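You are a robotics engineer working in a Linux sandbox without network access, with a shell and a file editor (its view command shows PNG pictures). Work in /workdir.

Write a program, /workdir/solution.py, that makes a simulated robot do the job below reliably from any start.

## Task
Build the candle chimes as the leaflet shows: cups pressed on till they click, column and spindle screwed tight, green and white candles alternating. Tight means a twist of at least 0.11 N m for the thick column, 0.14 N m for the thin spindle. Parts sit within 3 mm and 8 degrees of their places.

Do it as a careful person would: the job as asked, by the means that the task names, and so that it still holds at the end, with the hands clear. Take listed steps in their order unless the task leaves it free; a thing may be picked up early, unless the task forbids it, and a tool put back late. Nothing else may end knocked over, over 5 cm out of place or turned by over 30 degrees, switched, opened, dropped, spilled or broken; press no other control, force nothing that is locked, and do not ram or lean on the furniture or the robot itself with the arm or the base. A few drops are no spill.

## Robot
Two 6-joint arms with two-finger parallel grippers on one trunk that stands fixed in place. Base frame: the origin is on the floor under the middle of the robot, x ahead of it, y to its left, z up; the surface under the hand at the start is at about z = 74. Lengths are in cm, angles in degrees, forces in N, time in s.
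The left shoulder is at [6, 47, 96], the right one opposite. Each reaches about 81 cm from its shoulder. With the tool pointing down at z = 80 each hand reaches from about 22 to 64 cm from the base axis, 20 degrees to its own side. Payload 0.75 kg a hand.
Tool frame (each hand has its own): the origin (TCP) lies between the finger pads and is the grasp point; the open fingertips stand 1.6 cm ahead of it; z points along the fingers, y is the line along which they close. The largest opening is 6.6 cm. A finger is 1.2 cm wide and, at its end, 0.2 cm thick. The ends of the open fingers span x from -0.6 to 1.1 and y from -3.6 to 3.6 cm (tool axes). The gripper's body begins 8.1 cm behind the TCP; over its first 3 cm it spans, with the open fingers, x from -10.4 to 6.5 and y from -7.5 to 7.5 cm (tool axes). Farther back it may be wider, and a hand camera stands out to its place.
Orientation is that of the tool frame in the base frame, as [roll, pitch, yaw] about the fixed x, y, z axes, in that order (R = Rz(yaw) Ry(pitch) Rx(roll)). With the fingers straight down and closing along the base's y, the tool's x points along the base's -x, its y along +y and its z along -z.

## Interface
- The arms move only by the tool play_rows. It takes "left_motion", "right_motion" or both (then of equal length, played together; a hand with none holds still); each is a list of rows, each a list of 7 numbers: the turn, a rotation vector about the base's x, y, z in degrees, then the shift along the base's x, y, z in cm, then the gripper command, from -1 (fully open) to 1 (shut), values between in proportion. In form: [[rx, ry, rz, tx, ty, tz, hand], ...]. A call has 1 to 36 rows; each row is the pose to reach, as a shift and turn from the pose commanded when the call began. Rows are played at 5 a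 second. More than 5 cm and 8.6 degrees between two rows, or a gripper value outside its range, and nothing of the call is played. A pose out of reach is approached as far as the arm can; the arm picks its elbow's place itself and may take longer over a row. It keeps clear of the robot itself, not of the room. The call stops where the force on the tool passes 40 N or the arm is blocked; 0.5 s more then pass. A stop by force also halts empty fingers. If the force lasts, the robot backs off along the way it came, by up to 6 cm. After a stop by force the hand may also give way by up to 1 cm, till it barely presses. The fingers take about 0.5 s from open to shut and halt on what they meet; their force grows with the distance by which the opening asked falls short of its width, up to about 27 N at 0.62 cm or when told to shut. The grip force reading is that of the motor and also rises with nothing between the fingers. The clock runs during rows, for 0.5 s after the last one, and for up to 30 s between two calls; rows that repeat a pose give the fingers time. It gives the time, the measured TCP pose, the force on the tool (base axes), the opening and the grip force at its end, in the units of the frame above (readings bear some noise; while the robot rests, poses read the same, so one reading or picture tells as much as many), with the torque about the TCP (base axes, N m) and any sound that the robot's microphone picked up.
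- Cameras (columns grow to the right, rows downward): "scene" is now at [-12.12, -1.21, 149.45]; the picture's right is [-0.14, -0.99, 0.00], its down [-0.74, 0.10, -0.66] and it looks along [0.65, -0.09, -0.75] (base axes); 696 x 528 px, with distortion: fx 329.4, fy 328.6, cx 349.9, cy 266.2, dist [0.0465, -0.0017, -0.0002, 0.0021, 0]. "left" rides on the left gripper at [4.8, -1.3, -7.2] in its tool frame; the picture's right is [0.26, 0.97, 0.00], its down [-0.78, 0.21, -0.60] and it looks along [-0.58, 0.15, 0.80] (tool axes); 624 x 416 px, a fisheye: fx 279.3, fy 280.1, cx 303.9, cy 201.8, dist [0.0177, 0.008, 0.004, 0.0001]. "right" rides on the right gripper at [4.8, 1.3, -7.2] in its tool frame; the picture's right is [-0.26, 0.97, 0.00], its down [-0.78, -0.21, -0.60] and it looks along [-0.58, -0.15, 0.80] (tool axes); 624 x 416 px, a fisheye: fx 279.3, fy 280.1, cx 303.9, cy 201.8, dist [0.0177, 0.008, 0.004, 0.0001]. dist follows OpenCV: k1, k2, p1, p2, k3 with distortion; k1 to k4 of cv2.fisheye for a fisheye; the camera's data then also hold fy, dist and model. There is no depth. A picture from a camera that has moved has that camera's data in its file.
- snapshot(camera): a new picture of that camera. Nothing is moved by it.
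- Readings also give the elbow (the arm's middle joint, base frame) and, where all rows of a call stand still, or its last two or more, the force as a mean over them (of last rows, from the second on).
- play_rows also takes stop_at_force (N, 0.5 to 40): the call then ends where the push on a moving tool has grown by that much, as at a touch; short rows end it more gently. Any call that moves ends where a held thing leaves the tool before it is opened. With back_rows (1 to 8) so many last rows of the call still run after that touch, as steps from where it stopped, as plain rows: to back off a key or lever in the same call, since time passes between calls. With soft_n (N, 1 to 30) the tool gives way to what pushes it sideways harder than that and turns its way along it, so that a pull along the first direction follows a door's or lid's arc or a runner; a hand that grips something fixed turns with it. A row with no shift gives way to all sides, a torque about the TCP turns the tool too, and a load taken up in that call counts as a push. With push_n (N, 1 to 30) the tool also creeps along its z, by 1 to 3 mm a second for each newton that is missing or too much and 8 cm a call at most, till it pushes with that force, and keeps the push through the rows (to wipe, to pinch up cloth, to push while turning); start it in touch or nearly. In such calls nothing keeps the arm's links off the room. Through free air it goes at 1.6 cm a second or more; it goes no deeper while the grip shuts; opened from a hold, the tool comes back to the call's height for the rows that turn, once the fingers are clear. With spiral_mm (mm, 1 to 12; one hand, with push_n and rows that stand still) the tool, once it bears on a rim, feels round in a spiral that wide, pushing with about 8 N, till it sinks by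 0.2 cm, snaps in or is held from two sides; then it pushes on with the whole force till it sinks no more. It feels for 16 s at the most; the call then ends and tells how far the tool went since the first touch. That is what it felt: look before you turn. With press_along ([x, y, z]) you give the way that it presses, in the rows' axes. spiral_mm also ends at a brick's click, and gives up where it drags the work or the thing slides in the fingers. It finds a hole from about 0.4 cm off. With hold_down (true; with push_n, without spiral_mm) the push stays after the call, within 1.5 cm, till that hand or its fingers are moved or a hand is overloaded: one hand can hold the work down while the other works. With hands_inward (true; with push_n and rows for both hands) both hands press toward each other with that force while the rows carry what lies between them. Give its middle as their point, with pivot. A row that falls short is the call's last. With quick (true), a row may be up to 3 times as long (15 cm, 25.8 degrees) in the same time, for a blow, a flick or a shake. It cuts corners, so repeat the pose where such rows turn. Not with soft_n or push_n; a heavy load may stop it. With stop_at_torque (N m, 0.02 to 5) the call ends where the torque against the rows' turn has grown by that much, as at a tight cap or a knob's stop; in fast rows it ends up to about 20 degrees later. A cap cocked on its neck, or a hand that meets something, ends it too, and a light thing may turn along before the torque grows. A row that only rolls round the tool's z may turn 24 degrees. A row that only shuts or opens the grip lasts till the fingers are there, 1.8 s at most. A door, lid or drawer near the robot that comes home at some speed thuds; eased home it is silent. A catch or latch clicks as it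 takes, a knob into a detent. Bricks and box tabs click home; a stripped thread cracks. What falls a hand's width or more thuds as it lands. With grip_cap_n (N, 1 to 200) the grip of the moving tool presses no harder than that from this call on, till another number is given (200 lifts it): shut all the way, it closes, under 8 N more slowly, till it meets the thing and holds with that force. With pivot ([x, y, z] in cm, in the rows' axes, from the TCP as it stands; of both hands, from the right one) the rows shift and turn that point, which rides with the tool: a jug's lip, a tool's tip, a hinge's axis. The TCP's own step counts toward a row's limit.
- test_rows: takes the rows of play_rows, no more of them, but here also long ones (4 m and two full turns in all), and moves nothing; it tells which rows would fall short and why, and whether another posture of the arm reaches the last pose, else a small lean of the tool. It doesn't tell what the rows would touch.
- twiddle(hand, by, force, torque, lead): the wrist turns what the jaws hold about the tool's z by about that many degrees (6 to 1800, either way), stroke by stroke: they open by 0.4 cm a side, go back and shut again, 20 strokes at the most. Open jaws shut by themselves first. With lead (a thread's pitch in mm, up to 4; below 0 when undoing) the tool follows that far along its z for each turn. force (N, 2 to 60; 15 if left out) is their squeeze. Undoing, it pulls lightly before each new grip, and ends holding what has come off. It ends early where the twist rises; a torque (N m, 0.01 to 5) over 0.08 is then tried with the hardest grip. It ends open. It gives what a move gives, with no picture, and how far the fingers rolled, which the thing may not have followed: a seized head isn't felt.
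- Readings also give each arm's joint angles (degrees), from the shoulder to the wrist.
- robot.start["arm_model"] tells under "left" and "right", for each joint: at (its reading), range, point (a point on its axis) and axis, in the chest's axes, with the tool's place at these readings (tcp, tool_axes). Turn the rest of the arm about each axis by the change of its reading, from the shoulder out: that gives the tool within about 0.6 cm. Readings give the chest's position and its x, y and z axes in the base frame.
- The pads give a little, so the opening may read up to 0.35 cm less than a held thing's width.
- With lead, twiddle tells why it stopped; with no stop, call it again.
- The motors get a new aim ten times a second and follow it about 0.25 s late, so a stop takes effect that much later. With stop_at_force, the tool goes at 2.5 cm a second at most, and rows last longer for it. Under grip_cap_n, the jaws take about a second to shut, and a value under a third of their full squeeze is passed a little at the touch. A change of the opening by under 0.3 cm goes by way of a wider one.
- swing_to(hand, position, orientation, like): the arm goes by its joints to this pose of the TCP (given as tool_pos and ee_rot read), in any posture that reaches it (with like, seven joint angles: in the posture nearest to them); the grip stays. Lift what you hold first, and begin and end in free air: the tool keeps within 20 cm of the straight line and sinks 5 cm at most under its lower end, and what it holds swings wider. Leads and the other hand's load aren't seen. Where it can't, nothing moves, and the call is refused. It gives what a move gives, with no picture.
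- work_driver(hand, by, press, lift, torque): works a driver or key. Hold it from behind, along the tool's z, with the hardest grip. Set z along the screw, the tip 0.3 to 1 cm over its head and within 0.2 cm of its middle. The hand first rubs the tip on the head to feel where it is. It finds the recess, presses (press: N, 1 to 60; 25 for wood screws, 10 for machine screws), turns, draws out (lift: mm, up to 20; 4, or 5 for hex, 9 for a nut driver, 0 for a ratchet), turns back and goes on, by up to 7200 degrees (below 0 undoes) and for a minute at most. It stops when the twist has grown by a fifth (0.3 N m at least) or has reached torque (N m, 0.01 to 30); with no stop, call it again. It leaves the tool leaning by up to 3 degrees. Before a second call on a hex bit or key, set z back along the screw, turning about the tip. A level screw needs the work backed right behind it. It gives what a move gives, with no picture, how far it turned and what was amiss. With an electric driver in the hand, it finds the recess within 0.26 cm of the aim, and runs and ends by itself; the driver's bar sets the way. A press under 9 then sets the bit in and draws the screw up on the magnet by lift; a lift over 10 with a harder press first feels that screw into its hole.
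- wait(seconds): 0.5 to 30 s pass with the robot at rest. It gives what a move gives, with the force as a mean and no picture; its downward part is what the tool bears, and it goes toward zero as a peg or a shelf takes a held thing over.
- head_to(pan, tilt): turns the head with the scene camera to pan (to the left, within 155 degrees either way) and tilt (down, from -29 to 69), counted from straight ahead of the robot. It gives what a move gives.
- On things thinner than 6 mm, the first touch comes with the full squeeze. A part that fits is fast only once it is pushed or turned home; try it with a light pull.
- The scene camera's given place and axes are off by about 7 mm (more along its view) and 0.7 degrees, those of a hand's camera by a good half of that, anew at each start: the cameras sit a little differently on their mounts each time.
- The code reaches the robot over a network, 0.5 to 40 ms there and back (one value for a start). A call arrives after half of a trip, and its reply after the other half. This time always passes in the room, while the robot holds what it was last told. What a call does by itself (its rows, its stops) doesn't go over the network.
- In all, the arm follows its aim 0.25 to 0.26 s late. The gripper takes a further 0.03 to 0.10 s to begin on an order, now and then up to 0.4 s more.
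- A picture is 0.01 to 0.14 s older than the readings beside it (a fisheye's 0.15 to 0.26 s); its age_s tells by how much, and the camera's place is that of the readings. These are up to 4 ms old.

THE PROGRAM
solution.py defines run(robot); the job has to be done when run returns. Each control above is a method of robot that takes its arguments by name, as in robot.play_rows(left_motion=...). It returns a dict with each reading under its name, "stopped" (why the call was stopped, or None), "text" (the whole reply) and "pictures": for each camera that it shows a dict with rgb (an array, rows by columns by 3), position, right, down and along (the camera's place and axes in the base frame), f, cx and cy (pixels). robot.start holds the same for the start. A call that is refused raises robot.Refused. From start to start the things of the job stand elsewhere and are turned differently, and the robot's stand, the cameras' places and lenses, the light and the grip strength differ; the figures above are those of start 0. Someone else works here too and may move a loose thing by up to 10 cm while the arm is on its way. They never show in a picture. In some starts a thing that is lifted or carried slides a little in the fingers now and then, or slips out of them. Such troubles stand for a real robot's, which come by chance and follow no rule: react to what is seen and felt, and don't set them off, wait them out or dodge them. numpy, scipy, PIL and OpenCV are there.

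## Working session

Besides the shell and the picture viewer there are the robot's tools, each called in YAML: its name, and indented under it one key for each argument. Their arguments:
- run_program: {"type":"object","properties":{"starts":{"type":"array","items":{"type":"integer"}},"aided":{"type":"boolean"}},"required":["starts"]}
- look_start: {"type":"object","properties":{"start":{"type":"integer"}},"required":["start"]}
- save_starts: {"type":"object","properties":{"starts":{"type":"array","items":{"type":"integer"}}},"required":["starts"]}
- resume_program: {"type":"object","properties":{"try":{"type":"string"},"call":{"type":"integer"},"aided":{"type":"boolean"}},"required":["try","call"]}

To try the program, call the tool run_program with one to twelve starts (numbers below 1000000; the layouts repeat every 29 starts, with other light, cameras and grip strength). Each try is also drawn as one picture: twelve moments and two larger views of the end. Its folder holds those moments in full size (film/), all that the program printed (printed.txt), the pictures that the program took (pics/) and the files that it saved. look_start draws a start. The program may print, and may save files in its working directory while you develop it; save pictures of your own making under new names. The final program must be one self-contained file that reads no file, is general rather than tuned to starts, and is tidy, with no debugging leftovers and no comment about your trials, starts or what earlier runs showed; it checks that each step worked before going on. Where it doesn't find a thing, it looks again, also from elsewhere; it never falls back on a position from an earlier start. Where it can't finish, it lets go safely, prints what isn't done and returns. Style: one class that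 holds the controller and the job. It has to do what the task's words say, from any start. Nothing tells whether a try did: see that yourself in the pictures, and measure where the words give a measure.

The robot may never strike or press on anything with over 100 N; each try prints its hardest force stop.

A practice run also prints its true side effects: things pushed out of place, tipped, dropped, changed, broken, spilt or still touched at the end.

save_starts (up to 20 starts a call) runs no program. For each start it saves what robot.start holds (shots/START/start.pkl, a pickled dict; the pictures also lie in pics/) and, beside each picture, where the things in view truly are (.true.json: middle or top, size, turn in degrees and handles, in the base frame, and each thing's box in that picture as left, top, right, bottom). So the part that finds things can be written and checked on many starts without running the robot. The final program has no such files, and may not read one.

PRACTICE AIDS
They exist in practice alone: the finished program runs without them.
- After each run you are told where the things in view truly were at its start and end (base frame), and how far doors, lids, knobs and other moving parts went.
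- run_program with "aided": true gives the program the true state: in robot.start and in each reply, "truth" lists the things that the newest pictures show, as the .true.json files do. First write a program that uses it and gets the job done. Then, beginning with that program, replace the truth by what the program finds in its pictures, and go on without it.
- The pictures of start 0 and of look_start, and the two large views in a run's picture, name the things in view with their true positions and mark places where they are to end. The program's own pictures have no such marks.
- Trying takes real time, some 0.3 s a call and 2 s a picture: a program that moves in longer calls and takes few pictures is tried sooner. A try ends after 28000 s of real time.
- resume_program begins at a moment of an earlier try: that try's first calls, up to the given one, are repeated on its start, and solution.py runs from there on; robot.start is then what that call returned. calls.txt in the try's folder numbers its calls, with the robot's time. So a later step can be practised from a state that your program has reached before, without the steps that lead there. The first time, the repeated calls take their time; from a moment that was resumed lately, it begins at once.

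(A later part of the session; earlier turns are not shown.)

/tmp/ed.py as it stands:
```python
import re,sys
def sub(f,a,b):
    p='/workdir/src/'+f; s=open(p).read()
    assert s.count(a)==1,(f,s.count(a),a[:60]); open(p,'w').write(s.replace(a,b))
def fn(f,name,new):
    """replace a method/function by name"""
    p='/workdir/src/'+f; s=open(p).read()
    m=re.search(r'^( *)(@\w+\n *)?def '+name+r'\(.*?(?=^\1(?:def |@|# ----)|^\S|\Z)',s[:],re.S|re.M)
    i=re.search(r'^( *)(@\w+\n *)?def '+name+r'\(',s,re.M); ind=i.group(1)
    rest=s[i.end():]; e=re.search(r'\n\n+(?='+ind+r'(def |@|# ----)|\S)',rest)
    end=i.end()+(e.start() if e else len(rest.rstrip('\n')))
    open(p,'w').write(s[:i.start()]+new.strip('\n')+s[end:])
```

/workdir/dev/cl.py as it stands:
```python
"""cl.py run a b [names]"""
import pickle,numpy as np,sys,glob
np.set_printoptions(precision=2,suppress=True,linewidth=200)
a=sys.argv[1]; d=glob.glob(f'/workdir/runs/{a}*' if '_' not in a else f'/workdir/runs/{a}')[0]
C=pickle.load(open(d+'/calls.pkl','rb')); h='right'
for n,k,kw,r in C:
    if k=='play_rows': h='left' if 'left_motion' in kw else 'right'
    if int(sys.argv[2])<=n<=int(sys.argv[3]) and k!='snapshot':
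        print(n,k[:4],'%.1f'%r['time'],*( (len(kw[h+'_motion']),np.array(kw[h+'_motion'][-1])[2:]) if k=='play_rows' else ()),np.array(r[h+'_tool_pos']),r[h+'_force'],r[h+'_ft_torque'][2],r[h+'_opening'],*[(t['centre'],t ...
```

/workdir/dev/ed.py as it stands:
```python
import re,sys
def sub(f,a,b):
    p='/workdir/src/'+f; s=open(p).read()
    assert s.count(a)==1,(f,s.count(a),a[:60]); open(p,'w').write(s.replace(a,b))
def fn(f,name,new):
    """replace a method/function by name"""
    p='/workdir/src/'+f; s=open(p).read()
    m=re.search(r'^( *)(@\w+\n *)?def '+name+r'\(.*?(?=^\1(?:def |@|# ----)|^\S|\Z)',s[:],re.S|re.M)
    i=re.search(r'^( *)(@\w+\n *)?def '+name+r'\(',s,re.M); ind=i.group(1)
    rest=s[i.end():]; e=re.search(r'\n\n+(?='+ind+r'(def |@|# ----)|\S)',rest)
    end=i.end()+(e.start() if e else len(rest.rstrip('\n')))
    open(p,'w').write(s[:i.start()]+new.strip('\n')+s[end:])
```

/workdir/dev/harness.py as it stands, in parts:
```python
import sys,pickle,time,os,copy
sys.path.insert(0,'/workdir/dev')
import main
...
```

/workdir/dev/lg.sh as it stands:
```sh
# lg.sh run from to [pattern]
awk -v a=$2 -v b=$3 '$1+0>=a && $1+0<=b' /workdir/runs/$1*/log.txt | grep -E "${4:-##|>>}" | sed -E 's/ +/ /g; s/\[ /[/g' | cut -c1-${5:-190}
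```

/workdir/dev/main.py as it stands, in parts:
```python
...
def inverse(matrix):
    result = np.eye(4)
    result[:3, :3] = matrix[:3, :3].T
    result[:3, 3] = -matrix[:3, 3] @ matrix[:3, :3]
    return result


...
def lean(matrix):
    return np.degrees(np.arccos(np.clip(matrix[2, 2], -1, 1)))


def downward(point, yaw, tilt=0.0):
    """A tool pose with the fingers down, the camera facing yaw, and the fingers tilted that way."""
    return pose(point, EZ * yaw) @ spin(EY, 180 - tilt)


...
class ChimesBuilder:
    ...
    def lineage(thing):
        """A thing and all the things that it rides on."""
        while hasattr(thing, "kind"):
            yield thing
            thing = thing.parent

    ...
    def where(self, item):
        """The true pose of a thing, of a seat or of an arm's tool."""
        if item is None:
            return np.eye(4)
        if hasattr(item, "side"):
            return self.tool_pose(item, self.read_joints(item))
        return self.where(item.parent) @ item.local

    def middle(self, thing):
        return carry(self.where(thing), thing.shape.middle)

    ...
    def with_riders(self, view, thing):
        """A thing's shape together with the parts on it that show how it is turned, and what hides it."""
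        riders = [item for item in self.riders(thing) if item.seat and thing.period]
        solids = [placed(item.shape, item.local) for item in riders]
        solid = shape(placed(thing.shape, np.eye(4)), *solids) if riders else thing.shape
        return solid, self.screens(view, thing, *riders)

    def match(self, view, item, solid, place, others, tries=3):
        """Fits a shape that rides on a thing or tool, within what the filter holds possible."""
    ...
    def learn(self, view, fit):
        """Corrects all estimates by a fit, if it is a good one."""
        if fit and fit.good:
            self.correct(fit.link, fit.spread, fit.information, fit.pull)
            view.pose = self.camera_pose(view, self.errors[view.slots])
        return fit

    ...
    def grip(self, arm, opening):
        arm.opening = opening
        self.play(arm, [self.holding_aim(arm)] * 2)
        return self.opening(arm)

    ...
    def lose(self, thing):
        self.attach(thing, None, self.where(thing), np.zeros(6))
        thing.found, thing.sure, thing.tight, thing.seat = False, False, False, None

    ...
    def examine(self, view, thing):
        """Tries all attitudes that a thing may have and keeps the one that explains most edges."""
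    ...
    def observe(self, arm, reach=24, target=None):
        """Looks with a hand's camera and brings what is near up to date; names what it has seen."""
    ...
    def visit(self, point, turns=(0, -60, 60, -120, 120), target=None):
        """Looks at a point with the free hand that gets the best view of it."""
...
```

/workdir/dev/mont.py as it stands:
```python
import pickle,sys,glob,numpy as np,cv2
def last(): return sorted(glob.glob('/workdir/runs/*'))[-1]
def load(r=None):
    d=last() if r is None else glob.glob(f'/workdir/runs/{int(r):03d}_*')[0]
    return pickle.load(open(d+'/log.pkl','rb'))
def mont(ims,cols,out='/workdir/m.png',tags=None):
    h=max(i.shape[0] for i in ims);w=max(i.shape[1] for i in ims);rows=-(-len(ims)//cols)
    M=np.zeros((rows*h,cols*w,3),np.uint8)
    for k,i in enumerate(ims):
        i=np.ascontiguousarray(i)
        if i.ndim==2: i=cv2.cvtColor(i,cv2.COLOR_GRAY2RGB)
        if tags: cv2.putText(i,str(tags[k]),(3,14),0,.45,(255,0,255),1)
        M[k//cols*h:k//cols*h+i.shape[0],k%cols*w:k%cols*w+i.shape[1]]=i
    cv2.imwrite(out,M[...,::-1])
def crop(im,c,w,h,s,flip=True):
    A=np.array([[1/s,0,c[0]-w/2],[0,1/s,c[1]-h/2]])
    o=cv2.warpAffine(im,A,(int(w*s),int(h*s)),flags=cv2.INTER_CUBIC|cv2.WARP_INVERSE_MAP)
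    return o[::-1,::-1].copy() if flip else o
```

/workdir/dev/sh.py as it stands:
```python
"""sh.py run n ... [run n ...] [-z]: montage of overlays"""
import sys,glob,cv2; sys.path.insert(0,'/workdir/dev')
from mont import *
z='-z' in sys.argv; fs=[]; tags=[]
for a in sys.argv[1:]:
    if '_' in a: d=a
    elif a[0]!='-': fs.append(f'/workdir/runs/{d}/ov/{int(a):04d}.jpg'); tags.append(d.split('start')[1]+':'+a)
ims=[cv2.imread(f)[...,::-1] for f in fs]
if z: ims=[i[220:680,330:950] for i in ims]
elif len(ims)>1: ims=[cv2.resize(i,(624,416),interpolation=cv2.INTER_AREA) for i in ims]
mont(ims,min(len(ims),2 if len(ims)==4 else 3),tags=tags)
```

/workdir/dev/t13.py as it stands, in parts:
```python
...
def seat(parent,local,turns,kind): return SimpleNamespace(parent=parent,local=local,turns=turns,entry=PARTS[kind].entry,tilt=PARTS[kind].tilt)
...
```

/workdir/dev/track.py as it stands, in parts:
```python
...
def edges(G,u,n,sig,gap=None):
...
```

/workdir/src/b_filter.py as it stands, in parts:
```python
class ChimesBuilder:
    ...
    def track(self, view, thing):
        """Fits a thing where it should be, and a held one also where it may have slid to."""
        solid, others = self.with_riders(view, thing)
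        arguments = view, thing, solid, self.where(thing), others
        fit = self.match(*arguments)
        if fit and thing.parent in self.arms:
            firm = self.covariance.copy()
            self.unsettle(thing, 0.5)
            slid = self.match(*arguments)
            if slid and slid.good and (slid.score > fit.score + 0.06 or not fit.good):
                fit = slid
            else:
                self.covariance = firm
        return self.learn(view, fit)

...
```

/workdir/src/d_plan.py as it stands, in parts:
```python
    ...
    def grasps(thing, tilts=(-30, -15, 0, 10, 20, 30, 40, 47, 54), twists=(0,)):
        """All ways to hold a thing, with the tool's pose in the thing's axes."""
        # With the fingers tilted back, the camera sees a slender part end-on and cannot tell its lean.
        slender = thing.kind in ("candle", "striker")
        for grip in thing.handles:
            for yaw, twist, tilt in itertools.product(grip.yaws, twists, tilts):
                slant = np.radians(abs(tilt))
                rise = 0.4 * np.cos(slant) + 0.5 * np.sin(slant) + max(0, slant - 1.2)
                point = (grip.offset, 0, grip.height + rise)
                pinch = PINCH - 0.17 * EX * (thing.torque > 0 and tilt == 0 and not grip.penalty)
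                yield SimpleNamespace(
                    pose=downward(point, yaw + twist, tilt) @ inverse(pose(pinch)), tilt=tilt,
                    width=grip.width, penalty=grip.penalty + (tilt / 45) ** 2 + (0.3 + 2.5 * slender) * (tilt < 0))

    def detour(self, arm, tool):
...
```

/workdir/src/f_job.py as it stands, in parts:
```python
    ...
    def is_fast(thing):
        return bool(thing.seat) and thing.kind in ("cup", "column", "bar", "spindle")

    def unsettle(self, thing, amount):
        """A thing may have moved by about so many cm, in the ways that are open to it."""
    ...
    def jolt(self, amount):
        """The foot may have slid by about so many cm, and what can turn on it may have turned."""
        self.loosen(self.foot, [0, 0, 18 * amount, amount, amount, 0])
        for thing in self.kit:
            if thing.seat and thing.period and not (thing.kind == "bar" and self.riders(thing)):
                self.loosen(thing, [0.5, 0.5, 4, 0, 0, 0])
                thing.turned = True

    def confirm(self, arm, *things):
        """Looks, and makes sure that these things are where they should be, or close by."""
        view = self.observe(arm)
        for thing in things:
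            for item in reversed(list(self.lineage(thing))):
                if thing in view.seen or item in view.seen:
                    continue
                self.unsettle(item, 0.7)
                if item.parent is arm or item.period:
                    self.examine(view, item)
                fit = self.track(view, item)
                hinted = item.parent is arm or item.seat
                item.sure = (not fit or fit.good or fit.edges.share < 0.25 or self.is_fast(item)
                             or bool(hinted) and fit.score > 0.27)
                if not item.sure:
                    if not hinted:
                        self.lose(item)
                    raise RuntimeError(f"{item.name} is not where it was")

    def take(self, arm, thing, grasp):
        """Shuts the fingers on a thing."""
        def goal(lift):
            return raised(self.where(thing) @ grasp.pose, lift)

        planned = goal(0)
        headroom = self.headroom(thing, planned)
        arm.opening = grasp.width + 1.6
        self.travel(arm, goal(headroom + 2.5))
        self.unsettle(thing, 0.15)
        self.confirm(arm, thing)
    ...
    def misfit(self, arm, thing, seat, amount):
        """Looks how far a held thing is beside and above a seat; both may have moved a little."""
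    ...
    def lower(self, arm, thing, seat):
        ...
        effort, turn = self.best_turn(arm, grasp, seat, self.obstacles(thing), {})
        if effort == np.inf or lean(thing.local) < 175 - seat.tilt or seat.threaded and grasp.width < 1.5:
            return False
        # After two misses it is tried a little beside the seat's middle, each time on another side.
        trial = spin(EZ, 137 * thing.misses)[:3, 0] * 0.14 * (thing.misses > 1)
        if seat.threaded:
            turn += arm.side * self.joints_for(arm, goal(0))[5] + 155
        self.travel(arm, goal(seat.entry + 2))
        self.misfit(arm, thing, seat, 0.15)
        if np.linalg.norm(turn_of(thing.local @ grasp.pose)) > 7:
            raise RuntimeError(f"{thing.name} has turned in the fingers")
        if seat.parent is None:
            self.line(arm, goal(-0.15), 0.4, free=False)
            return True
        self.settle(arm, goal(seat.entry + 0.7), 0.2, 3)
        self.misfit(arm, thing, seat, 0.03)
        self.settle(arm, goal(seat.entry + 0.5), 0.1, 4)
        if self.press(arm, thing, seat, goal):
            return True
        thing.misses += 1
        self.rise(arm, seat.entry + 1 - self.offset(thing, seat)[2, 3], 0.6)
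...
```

View /workdir/m.png

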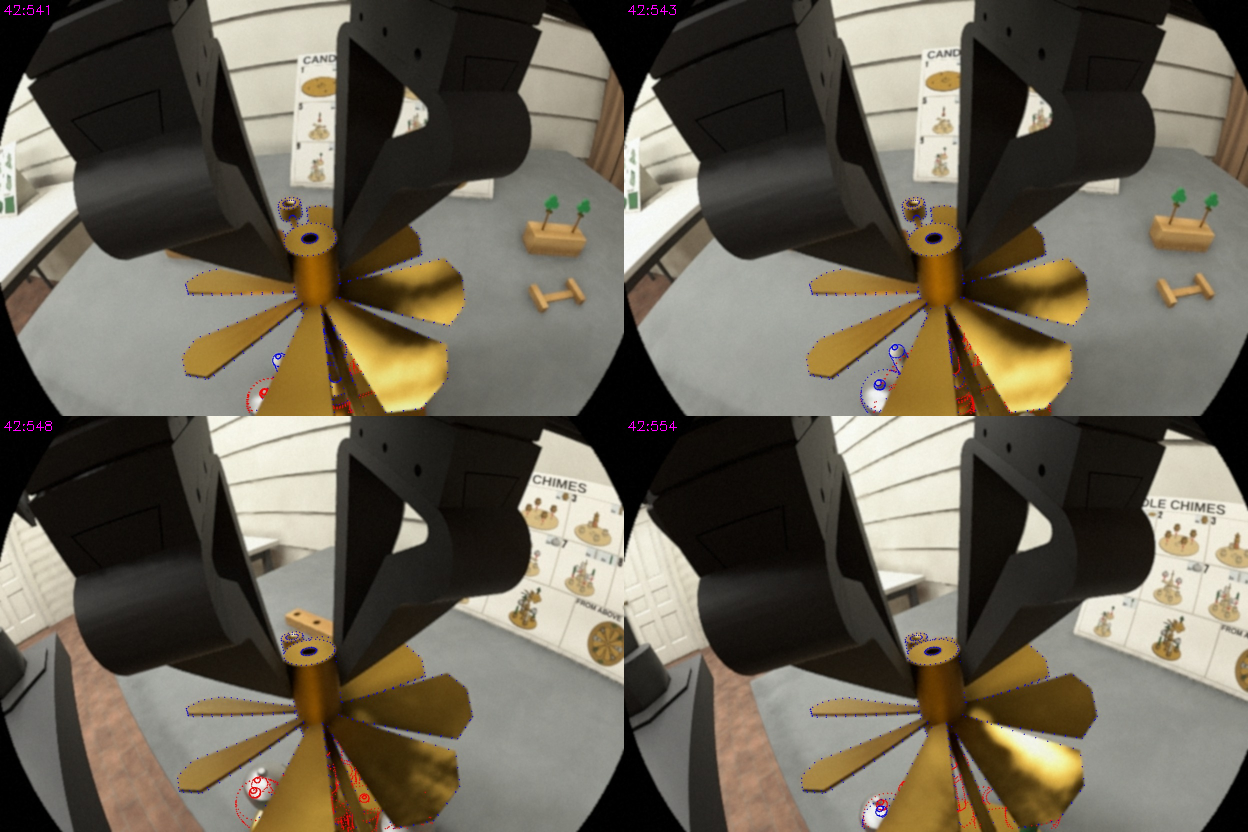

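```bash
cd /workdir; export OMP_NUM_THREADS=1; cat > /tmp/e.py <<'E'
import sys; sys.path.insert(0,'/workdir/dev')
from ed import *
fn('f_job.py','confirm','''
    def confirm(self, arm, *things):
        """Looks, and makes sure that these things are where they should be, or close by."""
        view = self.observe(arm)
        for thing in things:
            for item in reversed(list(self.lineage(thing))):
                if thing in view.seen or item in view.seen:
                    continue
                fit, hinted = self.look_around(view, item), item.parent is arm or item.seat
                item.sure = (not fit or fit.good or fit.edges.share < 0.25 or self.is_fast(item)
                             or bool(hinted) and fit.score > 0.27)
                if not item.sure:
                    if not hinted:
                        self.lose(item)
                    raise RuntimeError(f"{item.name} is not where it was")

    def look_around(self, view, thing):
        """Fits a thing that may have moved; its pose is changed only on clear evidence."""
        before = self.covariance.copy(), thing.local
        self.unsettle(thing, 0.7)
        if thing.parent in self.arms or thing.period:
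            self.examine(view, thing)
        solid, others = self.with_riders(view, thing)
        fit = self.match(view, thing, solid, self.where(thing), others)
        if fit and fit.good and (fit.edges.share > 0.3 or fit.score > 0.52):
            return self.learn(view, fit)
        self.covariance, thing.local = before
        return fit
''')
sub('f_job.py','''        self.misfit(arm, thing, seat, 0.15)
        raise RuntimeError(f"{thing.name} has not gone''','''        self.misfit(arm, thing, seat, 0.15)
        if thing.misses % 3 == 2:
            self.jolt(0.5)
            self.visit(self.middle(seat.parent))
        raise RuntimeError(f"{thing.name} has not gone''')
E
python3 /tmp/e.py; sh dev/build.sh; sh dev/lg.sh 040_start44 524 566 '##|>>|misfit|settle|fit.*(striker 1|wheel)' 175 | grep -v "lowered False" | head -60
```

```text
524 fit ok sc 0.70 sur 1.3 vis 0.49 d 9 [-0.16 -0.24 0.27 -0.02 -0.02 -0.03] wheel 1 est [30.75 0.48 90.35] yaw -111.6 lean 0.1 | true [30.6, 0.8, 90.3] 69.0 0
524 misfit [0.06 0.03] lean 150 [2.7, 4.7, 4.1]
524 ## lowered True [0.04 0.04 0.03] F [2.7, 4.7, 4.1] [66.78 34.46 70.07 -14.19 49.91 34.9 ] t=872
528 fit ok sc 0.79 sur 27.0 vis 0.39 d 12 [-2.94 0.76 0.32 0. -0.06 0.08] wheel 1 est [30.77 0.52 90.36] yaw -111.3 lean 2.3 | true [30.6, 0.9, 90.3] 69.0 3
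528 ## left [0.02 0.04 -0.13] striker 2 est [33.3 6.77 87.47] yaw -143.7 lean 2.8 | true [33.1, 7.1, 87.5] 39.0 3 t=876
528 ## take right striker 1 tilt 0 w 0.46 [27.43 34.28 83.75 4.91 61.92 98.15] t=876
530 fit ok sc 0.55 sur 1.2 vis 0.75 d 20 [-0.38 0.75 -0.58 -0.01 0.01 -0.06] striker 1 est [48.18 -23.35 79.02] yaw 106.5 lean 1.0 | true [48.2, -22.9, 79.0] -73.0 2
532 fit ok sc 0.58 sur 0.8 vis 0.74 d 17 [0.04 0.27 0.09 -0.01 -0.04 -0. ] striker 1 est [48.19 -23.39 79.02] yaw 106.6 lean 1.2 | true [48.2, -22.9, 79.0] -73.0 2
533 settle 1 [-0.19 -0.05 0.08 -0.08 0.03 0.03]
534 ## taken 0.44 [0.11 -0.21 -0.17 0.03 -0.1 -0.08] t=889
536 fit ok sc 0.72 sur 1.2 vis 0.59 d 16 [-0.2 0.53 -0.45 0.01 -0.01 0.04] striker 1 est [48.41 -23.43 83.95] yaw 106.0 lean 1.3 | true [48.4, -22.9, 84.0] -73.0 1
536 ## picked 0.44 [0.62 -0.25 0.27 0.01 -0.1 -0.12] t=891
536 ## lower striker 1 on wheel 1 t=891
538 fit ok sc 0.78 sur 3.6 vis 0.94 d 19 [-0.57 0.4 -0.18 -0.06 -0.11 0.09] wheel 1 est [30.76 0.48 90.39] yaw -111.6 lean 2.9 | true [30.6, 0.9, 90.3] 69.0 3
538 fit ok sc 0.58 sur 0.5 vis 0.59 d 16 [0.86 0.66 0.12 -0.07 0.11 -0.07] striker 1 est [28.45 -5.63 96.2 ] yaw 158.5 lean 1.7 | true [28.3, -5.3, 96.3] -21.0 2
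538 misfit [0.14 7.97] lean 179 [10.6, 16.8, 4.8]
539 settle 1 [-0.06 -0. -0.12 -0.13 0.09 -0.05]
540 fit ok sc 0.80 sur 1.1 vis 0.93 d 18 [-0.23 0.11 -0.01 -0.01 -0.02 0.05] wheel 1 est [30.76 0.48 90.4 ] yaw -111.5 lean 3.0 | true [30.6, 0.9, 90.3] 69.0 3
540 fit ok sc 0.60 sur 0.2 vis 0.58 d 16 [-0.2 -0.22 -0.06 0.03 -0.03 0.01] striker 1 est [28.44 -5.75 95.15] yaw 158.5 lean 3.0 | true [28.3, -5.4, 95.3] -21.0 3
540 misfit [0.18 6.88] lean 180 [2.3, 2.8, 6.2]
541 settle 1 [-0.04 0.37 0.32 -0.06 0.04 -0. ]
543 fit ok sc 0.78 sur 1.4 vis 0.91 d 17 [-0.18 0.12 -0.04 -0.03 -0.03 0.02] wheel 1 est [30.75 0.48 90.41] yaw -111.5 lean 3.2 | true [30.6, 0.9, 90.3] 69.0 3
543 fit ok sc 0.59 sur 0.1 vis 0.47 d 16 [-0.23 -0.49 0.02 0.07 -0.03 0.02] striker 1 est [28.41 -5.78 93.59] yaw 158.2 lean 3.2 | true [28.2, -5.4, 93.7] -21.0 3
543 misfit [0.18 5.28] lean 180 [1.5, 2.8, 5.7]
545 fit ok sc 0.77 sur 1.8 vis 0.90 d 16 [-0.08 0.17 -0.55 -0.04 -0.02 0. ] wheel 1 est [30.74 0.47 90.41] yaw -111.9 lean 3.3 | true [30.6, 0.9, 90.3] 68.0 3
545 fit ok sc 0.67 sur 2.9 vis 0.40 d 16 [-7.66 -10.58 -1.92 1.4 -1.2 -0.09] striker 1 est [28.83 -6.36 92.56] yaw 157.2 lean 14.3 | true [28.1, -5.4, 92.9] -21.0 3
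545 misfit [1.85 4.33] lean 167 [1.4, 3.1, 5.2]
547 fit ok sc 0.68 sur 0.0 vis 0.38 d 16 [-0.13 -0.15 0. 0.03 -0.03 -0.03] striker 1 est [28.88 -6.39 95.47] yaw 157.1 lean 14.5 | true [28.1, -5.4, 95.8] -21.0 3
547 fit ok sc 0.78 sur 3.9 vis 0.94 d 19 [0.04 0.19 -0.56 -0.01 -0.05 0.13] wheel 1 est [30.79 0.49 90.43] yaw -112.4 lean 3.3 | true [30.6, 0.9, 90.3] 68.0 3
547 misfit [2.02 7.18] lean 167 [-1.9, -2.4, -7.4]
547 ## SAY Trying again: striker 1 has not gone onto its seat.
547 ## lower striker 1 on wheel 1 t=909
549 fit ok sc 0.81 sur 0.6 vis 0.93 d 20 [-0.15 0.04 -0.08 -0.04 -0.04 -0.01] wheel 1 est [30.76 0.47 90.43] yaw -112.4 lean 3.4 | true [30.6, 0.9, 90.3] 68.0 3
549 fit ok sc 0.62 sur 0.7 vis 0.33 d 16 [-1.06 -1.9 0.34 0.23 -0.11 0.05] striker 1 est [28.48 -5.64 96.56] yaw 158.0 lean 4.5 | true [27.7, -4.7, 97.1] -19.0 13
549 misfit [0.44 8.22] lean 165 [12.2, 17.1, 4.5]
550 settle 1 [0.03 0.26 -0.14 -0.09 0.03 0.05]
551 fit ok sc 0.79 sur 1.8 vis 0.89 d 19 [-0.08 -0.01 -0.04 0. -0.04 -0.08] wheel 1 est [30.76 0.46 90.42] yaw -112.4 lean 3.4 | true [30.6, 0.9, 90.3] 68.0 3
551 fit ok sc 0.62 sur 0.3 vis 0.32 d 16 [-0.17 -0.45 0.15 0.07 -0.03 -0.02] striker 1 est [28.4 -5.61 95.15] yaw 157.9 lean 3.4 | true [27.6, -4.7, 95.6] -19.0 15
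551 misfit [0.2 6.82] lean 164 [2.6, 4.7, 5.1]
552 settle 1 [0.04 0.33 -0.08 -0.06 -0. -0.08]
554 fit ok sc 0.79 sur 0.0 vis 0.87 d 18 [-0. -0.02 -0.07 -0. 0.01 -0.01] wheel 1 est [30.77 0.47 90.42] yaw -112.4 lean 3.4 | true [30.6, 0.9, 90.3] 68.0 3
554 fit ok sc 0.70 sur 0.1 vis 0.20 d 17 [-1.18 -0.96 -0.68 0.12 -0.18 -0.02] striker 1 est [28.28 -5.79 93.5 ] yaw 156.8 lean 4.4 | true [27.4, -4.7, 94.1] -20.0 16
554 misfit [0.23 5.16] lean 163 [-1.3, -1.6, 2.8]
556 fit ok sc 0.78 sur 0.5 vis 0.83 d 17 [0.03 -0.06 -0.1 -0.02 0.02 -0.03] wheel 1 est [30.76 0.47 90.4 ] yaw -112.4 lean 3.4 | true [30.6, 0.9, 90.3] 68.0 3
556 fit ok sc 0.67 sur 0.8 vis 0.31 d 17 [-3.16 -6.65 2.64 0.91 -0.37 -0. ] striker 1 est [28.62 -5.87 92.75] yaw 160.4 lean 8.4 | true [27.4, -4.7, 93.4] -19.0 17
556 misfit [1.02 4.46] lean 155 [6.5, 8.0, 3.5]
558 fit ok sc 0.63 sur 0.1 vis 0.30 d 17 [-0.3 -0.33 0.52 0.06 -0.03 -0. ] striker 1 est [28.73 -5.98 95.48] yaw 160.9 lean 9.0 | true [27.5, -4.8, 96.1] -19.0 17
558 fit ok sc 0.78 sur 2.6 vis 0.88 d 19 [0.2 -0.04 -0.13 0.04 0.04 0.11] wheel 1 est [30.8 0.51 90.42] yaw -112.4 lean 3.2 | true [30.6, 0.9, 90.3] 68.0 3
558 misfit [1.24 7.16] lean 155 [-2.4, -2.4, -7.3]
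558 ## SAY Trying again: striker 1 has not gone onto its seat.
558 ## lower striker 1 on wheel 1 t=924
560 fit ok sc 0.79 sur 2.9 vis 0.79 d 21 [-0.23 0.11 0.06 -0.07 -0.1 -0.04] wheel 1 est [30.76 0.46 90.41] yaw -112.3 lean 3.3 | true [30.6, 0.9, 90.3] 68.0 3
560 fit ok sc 0.65 sur 1.4 vis 0.29 d 17 [0.46 -2.24 -1.36 0.27 0.05 0.05] striker 1 est [28.43 -5.59 96.51] yaw 156.3 lean 3.2 | true [27.2, -4.4, 97.3] -22.0 24
560 misfit [0.35 8.2 ] lean 153 [3.4, 4.5, 5.8]
561 settle 1 [0.07 -0. -0.08 0.01 0.08 -0.05]
562 fit ok sc 0.77 sur 0.4 vis 0.76 d 19 [-0.12 -0.13 0.03 0.02 -0. -0.01] wheel 1 est [30.76 0.46 90.41] yaw -112.3 lean 3.4 | true [30.6, 0.9, 90.3] 68.0 3
562 fit ok sc 0.62 sur 0.4 vis 0.30 d 17 [-0.57 -0.44 0.03 0.05 -0.08 0.01] striker 1 est [28.14 -5.69 95.22] yaw 157.8 lean 3.8 | true [26.9, -4.5, 96.1] -21.0 27
562 misfit [0.16 6.9 ] lean 153 [-0.3, 1.2, 2.9]
563 settle 1 [0.21 0.4 -0.22 -0.05 0.06 -0.09]
565 fit ok sc 0.78 sur 0.4 vis 0.76 d 18 [-0.04 -0.09 -0.07 0.02 -0.02 0.02] wheel 1 est [30.77 0.45 90.41] yaw -112.3 lean 3.4 | true [30.6, 0.9, 90.3] 68.0 3
```

```bash
cd /workdir; export OMP_NUM_THREADS=1; python3 dev/sh.py 040_start44 540 543 545 551 -z
```

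```text
(no output)
```

View /workdir/m.png

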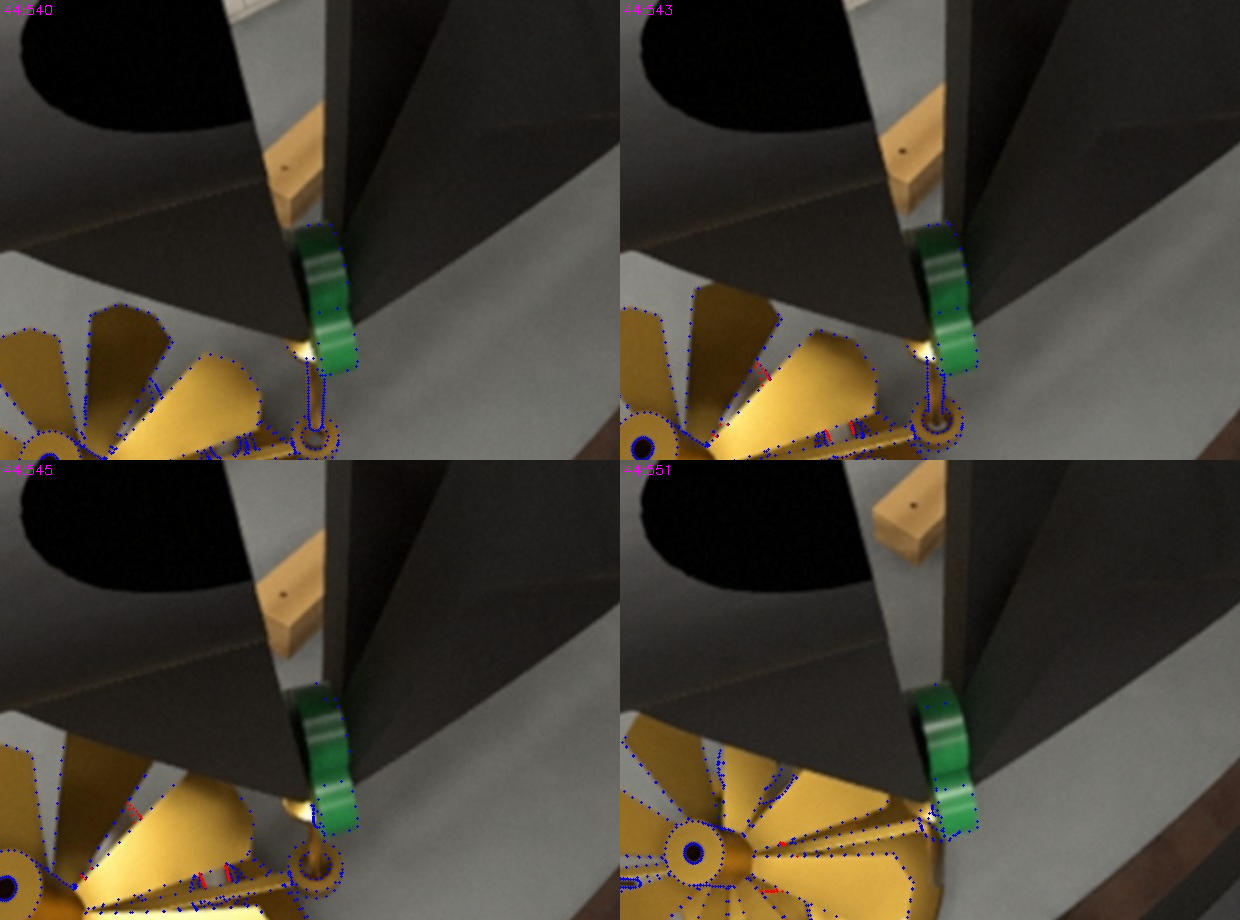

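```bash
cd /workdir; export OMP_NUM_THREADS=1; cat > /tmp/e.py <<'E'
import sys; sys.path.insert(0,'/workdir/dev')
from ed import *
sub('b_filter.py','''            if slid and slid.good and (slid.score > fit.score + 0.06 or not fit.good):
''','''            gain = slid and (slid.score - 0.25) * min(1, slid.weight / fit.weight) - (fit.score - 0.25)
            if slid and slid.good and (gain > 0.06 or gain > 0 and not fit.good):
''')
sub('d_plan.py','''        # With the fingers tilted back, the camera sees a slender part end-on and cannot tell its lean.
''','''        # Unless the fingers are tilted, the camera sees a slender part end-on and cannot tell its lean.
''')
sub('d_plan.py','''                yield SimpleNamespace(
                    pose=downward(point, yaw + twist, tilt) @ inverse(pose(pinch)), tilt=tilt,
                    width=grip.width, penalty=grip.penalty + (tilt / 45) ** 2 + (0.3 + 2.5 * slender) * (tilt < 0))
''','''                penalty = grip.penalty + (tilt / 45) ** 2 + 0.3 * (tilt < 0)
                yield SimpleNamespace(pose=downward(point, yaw + twist, tilt) @ inverse(pose(pinch)),
                                      penalty=penalty + slender * np.clip((20 - tilt) / 14, 0, 2.5),
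                                      width=grip.width, tilt=tilt)
''')
E
python3 /tmp/e.py; sh dev/build.sh; sh dev/lg.sh 040_start55 585 606 '##|>>|misfit|fit.*(striker 1)' 165 | grep -v "lowered False" | head -30; echo;  sh dev/lg.sh 040_start44 438 448 '##|>>|misfit|fit.*(candle 3)' 165;echo; sh dev/lg.sh 040_start46 474 486 '##|>>|misfit|fit.*(candle 3)' 165; grep '>>' runs/040_start46/log.txt | grep stopped | cut -c1-150 | grep force
```

```text
586 fit ok sc 0.73 sur 0.4 vis 0.63 d 13 [-0.2 0.06 -0.78 -0.02 -0.08 0.01] striker 1 est [27.62 3.67 96.33] yaw -85.6 lean 0.7 | true [27.6, 4.1, 96.3] 95.0 1
586 misfit [0.32 8.35] lean 126 [1.3, -0.1, 5.9]
588 fit ok sc 0.74 sur 0.1 vis 0.63 d 13 [-0.08 0.03 -0.04 -0. -0.03 0. ] striker 1 est [27.39 3.67 94.75] yaw -84.7 lean 0.8 | true [27.4, 4.1, 94.7] 96.0 1
588 misfit [0.12 6.78] lean 126 [0.9, 0.7, 5.7]
594 fit ok sc 0.75 sur 0.3 vis 0.64 d 13 [-0.56 0.3 -0.14 -0.04 -0.08 -0. ] striker 1 est [27.36 3.61 93.18] yaw -84.8 lean 1.1 | true [27.4, 4.1, 93.2] 96.0 1
594 misfit [0.09 5.76] lean 125 [0.8, 0.8, 5.5]
596 fit ok sc 0.76 sur 0.0 vis 0.63 d 13 [0.41 0.15 -0.06 -0.02 0.05 0.01] striker 1 est [27.45 3.37 94.24] yaw -85.3 lean 1.3 | true [27.5, 3.8, 94.2] 96.0 1
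596 misfit [0.13 6.15] lean 126 [1.0, 2.8, -5.2]
596 ## SAY Trying again: striker 1 has not gone onto its seat.
596 ## lower striker 1 on wheel 1 t=993
598 fit ok sc 0.70 sur 0.0 vis 0.63 d 13 [-0.41 -0.02 0.08 0. -0.07 0.01] striker 1 est [27.52 3.31 96.04] yaw -80.8 lean 1.2 | true [27.6, 3.8, 96.0] 100.0 1
598 misfit [0.14 7.98] lean 125 [2.3, 1.5, 4.4]
600 fit ok sc 0.70 sur 0.0 vis 0.64 d 13 [0.09 -0.04 -0.04 0. -0. -0. ] striker 1 est [27.65 3.17 94.95] yaw -81.5 lean 1.1 | true [27.7, 3.6, 94.9] 99.0 1
600 misfit [0.35 6.85] lean 125 [1.0, 1.4, 4.2]
604 fit ok sc 0.70 sur 0.0 vis 0.63 d 13 [0.07 0.01 -0.13 -0. -0.01 0. ] striker 1 est [27.46 3.2 93.35] yaw -81.1 lean 1.1 | true [27.5, 3.7, 93.3] 100.0 1
604 misfit [0.13 5.87] lean 125 [2.6, 0.8, 4.0]
606 fit ok sc 0.72 sur 0.0 vis 0.63 d 13 [0.04 0.04 -0.21 -0. -0.02 0. ] striker 1 est [27.42 2.92 94.39] yaw -81.3 lean 1.5 | true [27.4, 3.4, 94.3] 100.0 1
606 misfit [0.17 6.39] lean 125 [-0.7, 1.5, -7.7]
606 ## SAY Trying again: striker 1 has not gone onto its seat.
606 ## lower striker 1 on wheel 1 t=1012

438 fit ok sc 0.78 sur 4.6 vis 0.78 d 14 [0.74 -0.24 -0.12 -0.14 0.04 0.04] candle 3 est [53.46 29.45 81.04] yaw 100.1 lean 0.5 | true [53.3, 29.7, 81.2] -79.0 1
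438 ## picked 1.06 [1.02 -0.91 0.17 -0.2 -0.07 -0.08] t=738
438 ## lower candle 3 on cup 3 t=738
441 fit ok sc 0.76 sur 0.6 vis 0.81 d 14 [0.08 -0.21 0.07 0.01 0.11 0.07] candle 3 est [35.61 2.6 83.19] yaw -96.8 lean 0.8 | true [35.5, 3.0, 83.1] 84.0 1
441 misfit [0.07 3.97] lean 161 [1.6, -1.6, 4.9]
443 fit ok sc 0.73 sur 0.6 vis 0.81 d 14 [-0.49 -0.15 0.05 0.01 0.01 0.06] candle 3 est [35.72 2.56 81.5 ] yaw -96.6 lean 0.8 | true [35.6, 2.9, 81.4] 84.0 0
443 misfit [0.16 2.27] lean 161 [-6.6, 9.4, 0.6]
446 fit ok sc 0.66 sur 1.8 vis 0.70 d 14 [1.6 -0.01 -0.03 -0.01 0.2 0.06] candle 3 est [35.85 2.3 80.69] yaw -96.0 lean 0.6 | true [35.7, 2.6, 80.6] 87.0 3
446 misfit [0.35 1.46] lean 160 [-5.9, 4.6, 11.9]
448 fit ok sc 0.73 sur 0.1 vis 0.83 d 14 [0.47 0.11 -0.05 -0.01 0.08 0.03] candle 3 est [36. 2.27 81.97] yaw -95.6 lean 0.9 | true [35.9, 2.6, 81.9] 87.0 3
448 misfit [0.5 2.74] lean 159 [1.4, -2.6, -6.5]
448 ## SAY Trying again: candle 3 has not gone onto its seat.
448 ## lower candle 3 on cup 3 t=755

476 fit ok sc 0.77 sur 0.1 vis 0.83 d 14 [0.06 -0.1 0.02 -0.03 0. 0.02] candle 3 est [27.49 5.59 82.81] yaw -129.7 lean 0.2 | true [27.2, 5.8, 82.8] 51.0 1
476 misfit [0.27 3.61] lean 161 [1.1, -2.8, 4.5]
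478 fit ok sc 0.69 sur 0.1 vis 0.82 d 14 [0.05 0.16 0.02 -0.02 0. 0.01] candle 3 est [27.6 5.57 81.36] yaw -129.9 lean 0.4 | true [27.3, 5.8, 81.3] 51.0 1
478 misfit [0.15 2.14] lean 161 [-0.1, -2.3, 5.1]
483 fit ok sc 0.65 sur 4.7 vis 0.70 d 14 [1.38 1.69 0.46 -0.18 0.14 0.03] candle 3 est [27.87 5.44 80.56] yaw -129.9 lean 1.4 | true [27.5, 5.6, 80.6] 49.0 3
483 misfit [0.23 1.37] lean 160 [-0.6, -0.8, 13.1]
485 fit ok sc 0.70 sur 0.2 vis 0.83 d 14 [0.37 0.79 0.13 -0.06 0.02 0.02] candle 3 est [27.75 5.41 81.63] yaw -129.6 lean 2.3 | true [27.5, 5.6, 81.7] 49.0 3
485 misfit [0.25 2.41] lean 159 [-0.3, 0.4, -8.1]
485 ## SAY Trying again: candle 3 has not gone onto its seat.
485 ## lower candle 3 on cup 2 t=804
211   >> ['stopped in row 2 (right hand): the force on the tool passed its limit at 49 N (the readings are from after the stop); the commanded pose is
```

```bash
cd /workdir; export OMP_NUM_THREADS=1; sh dev/lg.sh 040_start46 200 214 '##|>>|misfit' 165; python3 dev/cl.py 040_start46 208 213 | cut -c1-160; echo; sh dev/lg.sh 040_start51 205 345 '##|>>' 175 | grep -v "lowered False" | head -50; grep -c "stopped in" runs/040_start51/log.txt;  grep "passed its limit" runs/040_start51/log.txt | cut -d' ' -f1 | tr '\n' ' '
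```

```text
202 ## released [-100.0, 60.0, 103.0, None] t=351
204 ## left [0. -0. 0.] column 1 est [30.85 0.91 79.2 ] yaw -10.0 lean 0.1 | true [30.5, 1.1, 79.2] 60.0 0 t=353
204 ## take right bar 1 tilt 0 w 1.77 [24.3 16.91 139.01 1.18 21.64 -80.81] t=353
211 >> ['stopped in row 2 (right hand): the force on the tool passed its limit at 49 N (the readings are from after the stop); the commanded pose is now the measured
211 ## taken 1.77 [1.61 -0.41 -0.04 -0.06 -0.87 0.07] t=370
213 ## picked 1.77 [1.72 -0.73 0.06 -0.04 -0.07 0.1 ] t=372
213 ## lower bar 1 on column 1 t=372
208 play 367.6 4 [-0.76 -0.15  0.13 -3.69 -0.02] [ 30.95 -35.36  76.43] [4.6, 0.1, 5.7] -0.07 3.39 
210 play 369.3 5 [-0.32  0.25 -0.02 -0.76 -0.02] [ 30.83 -35.44  75.74] [-2.4, -0.8, 15.9] -0.04 3.45 
211 play 370.1 2 [0.22 0.19 0.14 0.55 1.  ] [ 30.1  -35.64  75.66] [-2.2, -1.3, 10.7] -0.02 1.77 
212 play 371.9 6 [-0.07  0.41  0.18  3.01  1.  ] [ 30.14 -35.61  78.03] [-0.6, 1.0, -10.1] 0.01 1.77 

205 ## left [-0.01 -0.01 0. ] column 1 est [31.54 1.52 79.2 ] yaw 10.7 lean 0.1 | true [31.3, 1.4, 79.2] -87.0 0 t=353
205 ## take right bar 1 tilt 7 w 0.53 [34.97 9.45 151.04 -0.74 23.13 -145.8 ] t=353
213 ## taken 0.5 [-0.18 -0.34 0.19 -0.08 0. -0.04] t=376
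215 ## picked 0.5 [-0.33 -0.52 -1.11 -0.02 0. -0.07] t=378
215 ## lower bar 1 on column 1 t=378
218 ## SAY Trying again: bar 1 is not where it was.
222 ## lose bar 1 est [46.51 -12.28 74.82] yaw -158.3 lean 2.1 | true [42.8, -9.4, 74.9] -97.0 0 t=399
225 ## sight 0s bar[43. -10.]118 t=405
227 ## take right bar 1 tilt 72 w 0.53 [27.74 60.65 60. 34.31 84.91 25.57] t=408
236 >> ['stopped in row 3 (right hand): the force on the tool passed its limit at 40 N (the readings are from after the stop); the commanded pose is now the measured one']
237 >> ['stopped in row 11 (right hand): the force on the tool passed its limit at 40 N (the readings are from after the stop); the commanded pose is now the measured one']
238 >> ['stopped in row 7 (right hand): the force on the tool passed its limit at 40 N (the readings are from after the stop); the commanded pose is now the measured one']
239 >> ['stopped in row 7 (right hand): the force on the tool passed its limit at 42 N (the readings are from after the stop); the commanded pose is now the measured one']
240 >> ['stopped in row 7 (right hand): the force on the tool passed its limit at 40 N (the readings are from after the stop); the commanded pose is now the measured one']
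242 ## SAY Trying again: the fingers have missed bar 1.
252 ## lose spindle 1 est [32.58 -13.5 78.28] yaw 0.0 lean 0.0 t=470
254 ## sight 0s spindle[20. -6.]94 t=474
258 ## lose spindle 1 est [19.49 -6.33 74.95] yaw 180.0 lean 94.0 t=484
262 ## sight 0s t=500
265 ## sight 0s spindle[31. -16.]94 t=512
267 ## lose bar 1 est [43.17 -9.44 74.63] yaw 82.1 lean 117.1 | true [42.8, -9.4, 74.9] -97.0 0 t=519
269 ## sight 0s bar[43. -10.]0 t=526
271 ## take right bar 1 tilt 76 w 0.53 [29.96 60.63 57.64 28.31 84.44 26.26] t=529
273 ## SAY Trying again: bar 1 has shifted.
275 ## take right bar 1 tilt 64 w 0.53 [28.38 59.69 58.92 31.2 86.52 24.71] t=541
283 ## SAY Trying again: the fingers have missed bar 1.
289 ## take right bar 1 tilt 72 w 0.53 [27.29 60.61 60.61 35.55 84.45 23.32] t=566
296 >> ['stopped in row 6 (right hand): the force on the tool passed its limit at 40 N (the readings are from after the stop); the commanded pose is now the measured one']
299 >> ['stopped in row 6 (right hand): the force on the tool passed its limit at 40 N (the readings are from after the stop); the commanded pose is now the measured one']
300 >> ['stopped in row 6 (right hand): the force on the tool passed its limit at 40 N (the readings are from after the stop); the commanded pose is now the measured one']
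302 ## SAY Trying again: the fingers have missed bar 1.
308 ## take right bar 1 tilt 92 w 0.53 [35.3 59.96 54.68 13.92 84.67 38.95] t=613
321 ## SAY Trying again: the fingers have missed bar 1.
325 ## take right bar 1 tilt 92 w 0.53 [35.81 59.01 56.42 14.62 82.6 42.06] t=643
336 ## SAY Trying again: the fingers have missed bar 1.
340 ## take right bar 1 tilt 88 w 0.53 [34.41 58.03 59.08 19.45 79.97 39.54] t=669
15
236 237 238 239 240 296 299 300 377 378 379 380 381 
```

```bash
cd /workdir; export OMP_NUM_THREADS=1; sh dev/lg.sh 040_start46 205 213 'fit.*bar|settle' 175; sh dev/lg.sh 040_start51 213 235 'fit.*bar' 175; python3 dev/cl.py 040_start51 214 220 | cut -c1-160; python3 dev/sh.py 040_start46 207 209; cp m.png m1.png; python3 dev/sh.py 040_start51 215 218 227 229; python3 -c "
import cv2,numpy as np
a,b=cv2.imread('m1.png'),cv2.imread('m.png'); cv2.imwrite('m.png',np.vstack([a,b]))"; grep -n '"bar": shape' -A6 src/a_head.py;  grep -n '"rest": shape' -A4 src/a_head.py
```

```text
207 fit ok sc 0.91 sur 1.7 vis 0.97 d 14 [-0.22 -1.48 -0.74 -0.1 0.11 0.03] bar 1 est [31.04 -36.03 74.79] yaw 102.9 lean 2.7 | true [31.1, -35.9, 74.9] 103.0 0
209 fit ok sc 0.71 sur 0.3 vis 0.93 d 10 [0.03 -0.04 0.04 0.01 0. -0.04] bar 1 est [31.05 -36.04 74.77] yaw 102.9 lean 2.7 | true [31.1, -35.9, 74.9] 103.0 0
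210 settle 1 [0.15 -0.07 -0.04 0.06 0.04 -0.13]
213 fit ok sc 0.76 sur 9.5 vis 0.82 d 10 [0.33 -0.03 -0.09 -0.78 -0.2 -0.05] bar 1 est [30.31 -36.18 77.1 ] yaw 102.9 lean 3.2 | true [30.4, -36.1, 77.3] 103.0 0
215 fit ok sc 0.67 sur 1.1 vis 0.83 d 10 [-0.02 0.18 1.38 0.05 -0. 0.03] bar 1 est [23.03 -40.47 77.19] yaw 100.1 lean 0.9 | true [23.0, -40.6, 77.3] 100.0 0
218 fit BAD sc 0.09 sur 2.0 vis 0.85 d 10 [1.14 -0.64 0.59 -0.13 0.07 0.09] bar 1 est [31.48 1.23 85.28] yaw -76.5 lean 0.4 | true [28.0, -1.7, 84.9] -20.0 7
218 fit BAD sc 0.13 sur 9.8 vis 0.57 d 11 [3.38 -13.77 -7.96 2. -0.4 0.44] bar 1 est [31.49 1.23 85.29] yaw -76.5 lean 0.4 | true [28.0, -1.7, 84.9] -20.0 7
227 fit ok sc 0.62 sur 1.0 vis 1.00 d 22 [-2.14 -6.19 -2.06 -0.13 0.08 -0.14] bar 1 est [43.14 -9.54 75.11] yaw 81.9 lean 111.6 | true [42.8, -9.4, 74.9] -97.0 0
229 fit ok sc 0.41 sur 1.3 vis 0.79 d 15 [0.68 1.65 0.56 0.03 0.06 -0.01] bar 1 est [43.14 -9.47 75.07] yaw 82.4 lean 113.3 | true [42.8, -9.4, 74.9] -97.0 0
233 fit BAD sc 0.23 sur 2.3 vis 0.99 d 11 [0.35 -0.42 0.18 0.01 -0. 0.14] bar 1 est [43.18 -9.48 75.06] yaw 82.5 lean 113.3 | true [42.8, -9.4, 74.9] -97.0 0
233 fit ok sc 0.76 sur 2.1 vis 0.90 d 13 [0.24 0.67 2.47 -0.31 0.21 -0.33] bar 1 est [42.88 -9.28 74.86] yaw 82.5 lean 0.7 | true [42.8, -9.4, 74.9] -97.0 0
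214 play 378.2 6 [0.03 0.49 0.12 2.88 1.  ] [ 22.09 -36.15  78.67] [4.2, 1.0, -10.1] -0.05 0.5 
216 play 383.6 22 [-130.78    8.59   12.81   12.63    1.  ] [ 30.82 -23.41  91.3 ] [-7.2, -8.7, -2.2] 0.0 0.5 
217 play 387.0 14 [-46.84   1.28  20.22  -4.59   1.  ] [32.5  -2.89 86.79] [2.4, 4.2, 4.3] -0.05 0.5 
219 play 393.9 21 [-81.44   9.88 -11.08  -5.91   1.  ] [ 42.33 -13.58  80.96] [3.2, 2.9, 2.9] -0.05 0.5 
220 play 396.9 12 [ 0.16 -0.09  0.11 -4.91  1.  ] [ 42.29 -13.76  76.33] [1.5, 2.7, 7.4] -0.07 0.5 
306:    "bar": shape(
307-        box(10.8, 1.79, 0.58, step=0.22), lathe([(0.6, 0.58), (0.38, 0.58), (0.38, 0)], corners=16),
308-        *[lathe([(0.5, 0.58), (0.27, 0.58), (0.27, 1.8), (0, 1.8)], pose(EX * x), 16)
309-          for x in (-PIN_RADIUS, PIN_RADIUS)]),
310-    "spindle": shape(lathe([(0, 0), (1.09, 0), (1.09, 1.98), (0.38, 2.6), (0.38, 6.1), (0.8, 6.1),
311-                            (0.8, 6.4), (0.25, 6.4), (0.25, 8.38), (0, 8.6)])),
312-    "bell": shape(lathe([(0, 0), (1.71, 0), (1.71, 0.85), (1.46, 1.48), (0.86, 1.96), (0.24, 2.14),
330:    "rest": shape(box(6.0, 1.0, 0.4), *[box(1.0, 4.0, 1.2, pose(EX * x)) for x in (-3.5, 3.5)]),
331-    "plate": shape(box(20, 200, PLATE_TOP - TABLE, pose((PLATE_EDGE - 10, 0, TABLE)), 10)),
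332-    "finger": shape(prism(FINGER, step=0.15)),
333-    "thumb": shape(prism(FINGER[:, [0, 1, 2, 4, 3]] * [1, 1, 1, -1, -1], step=0.15)),
334-}
```

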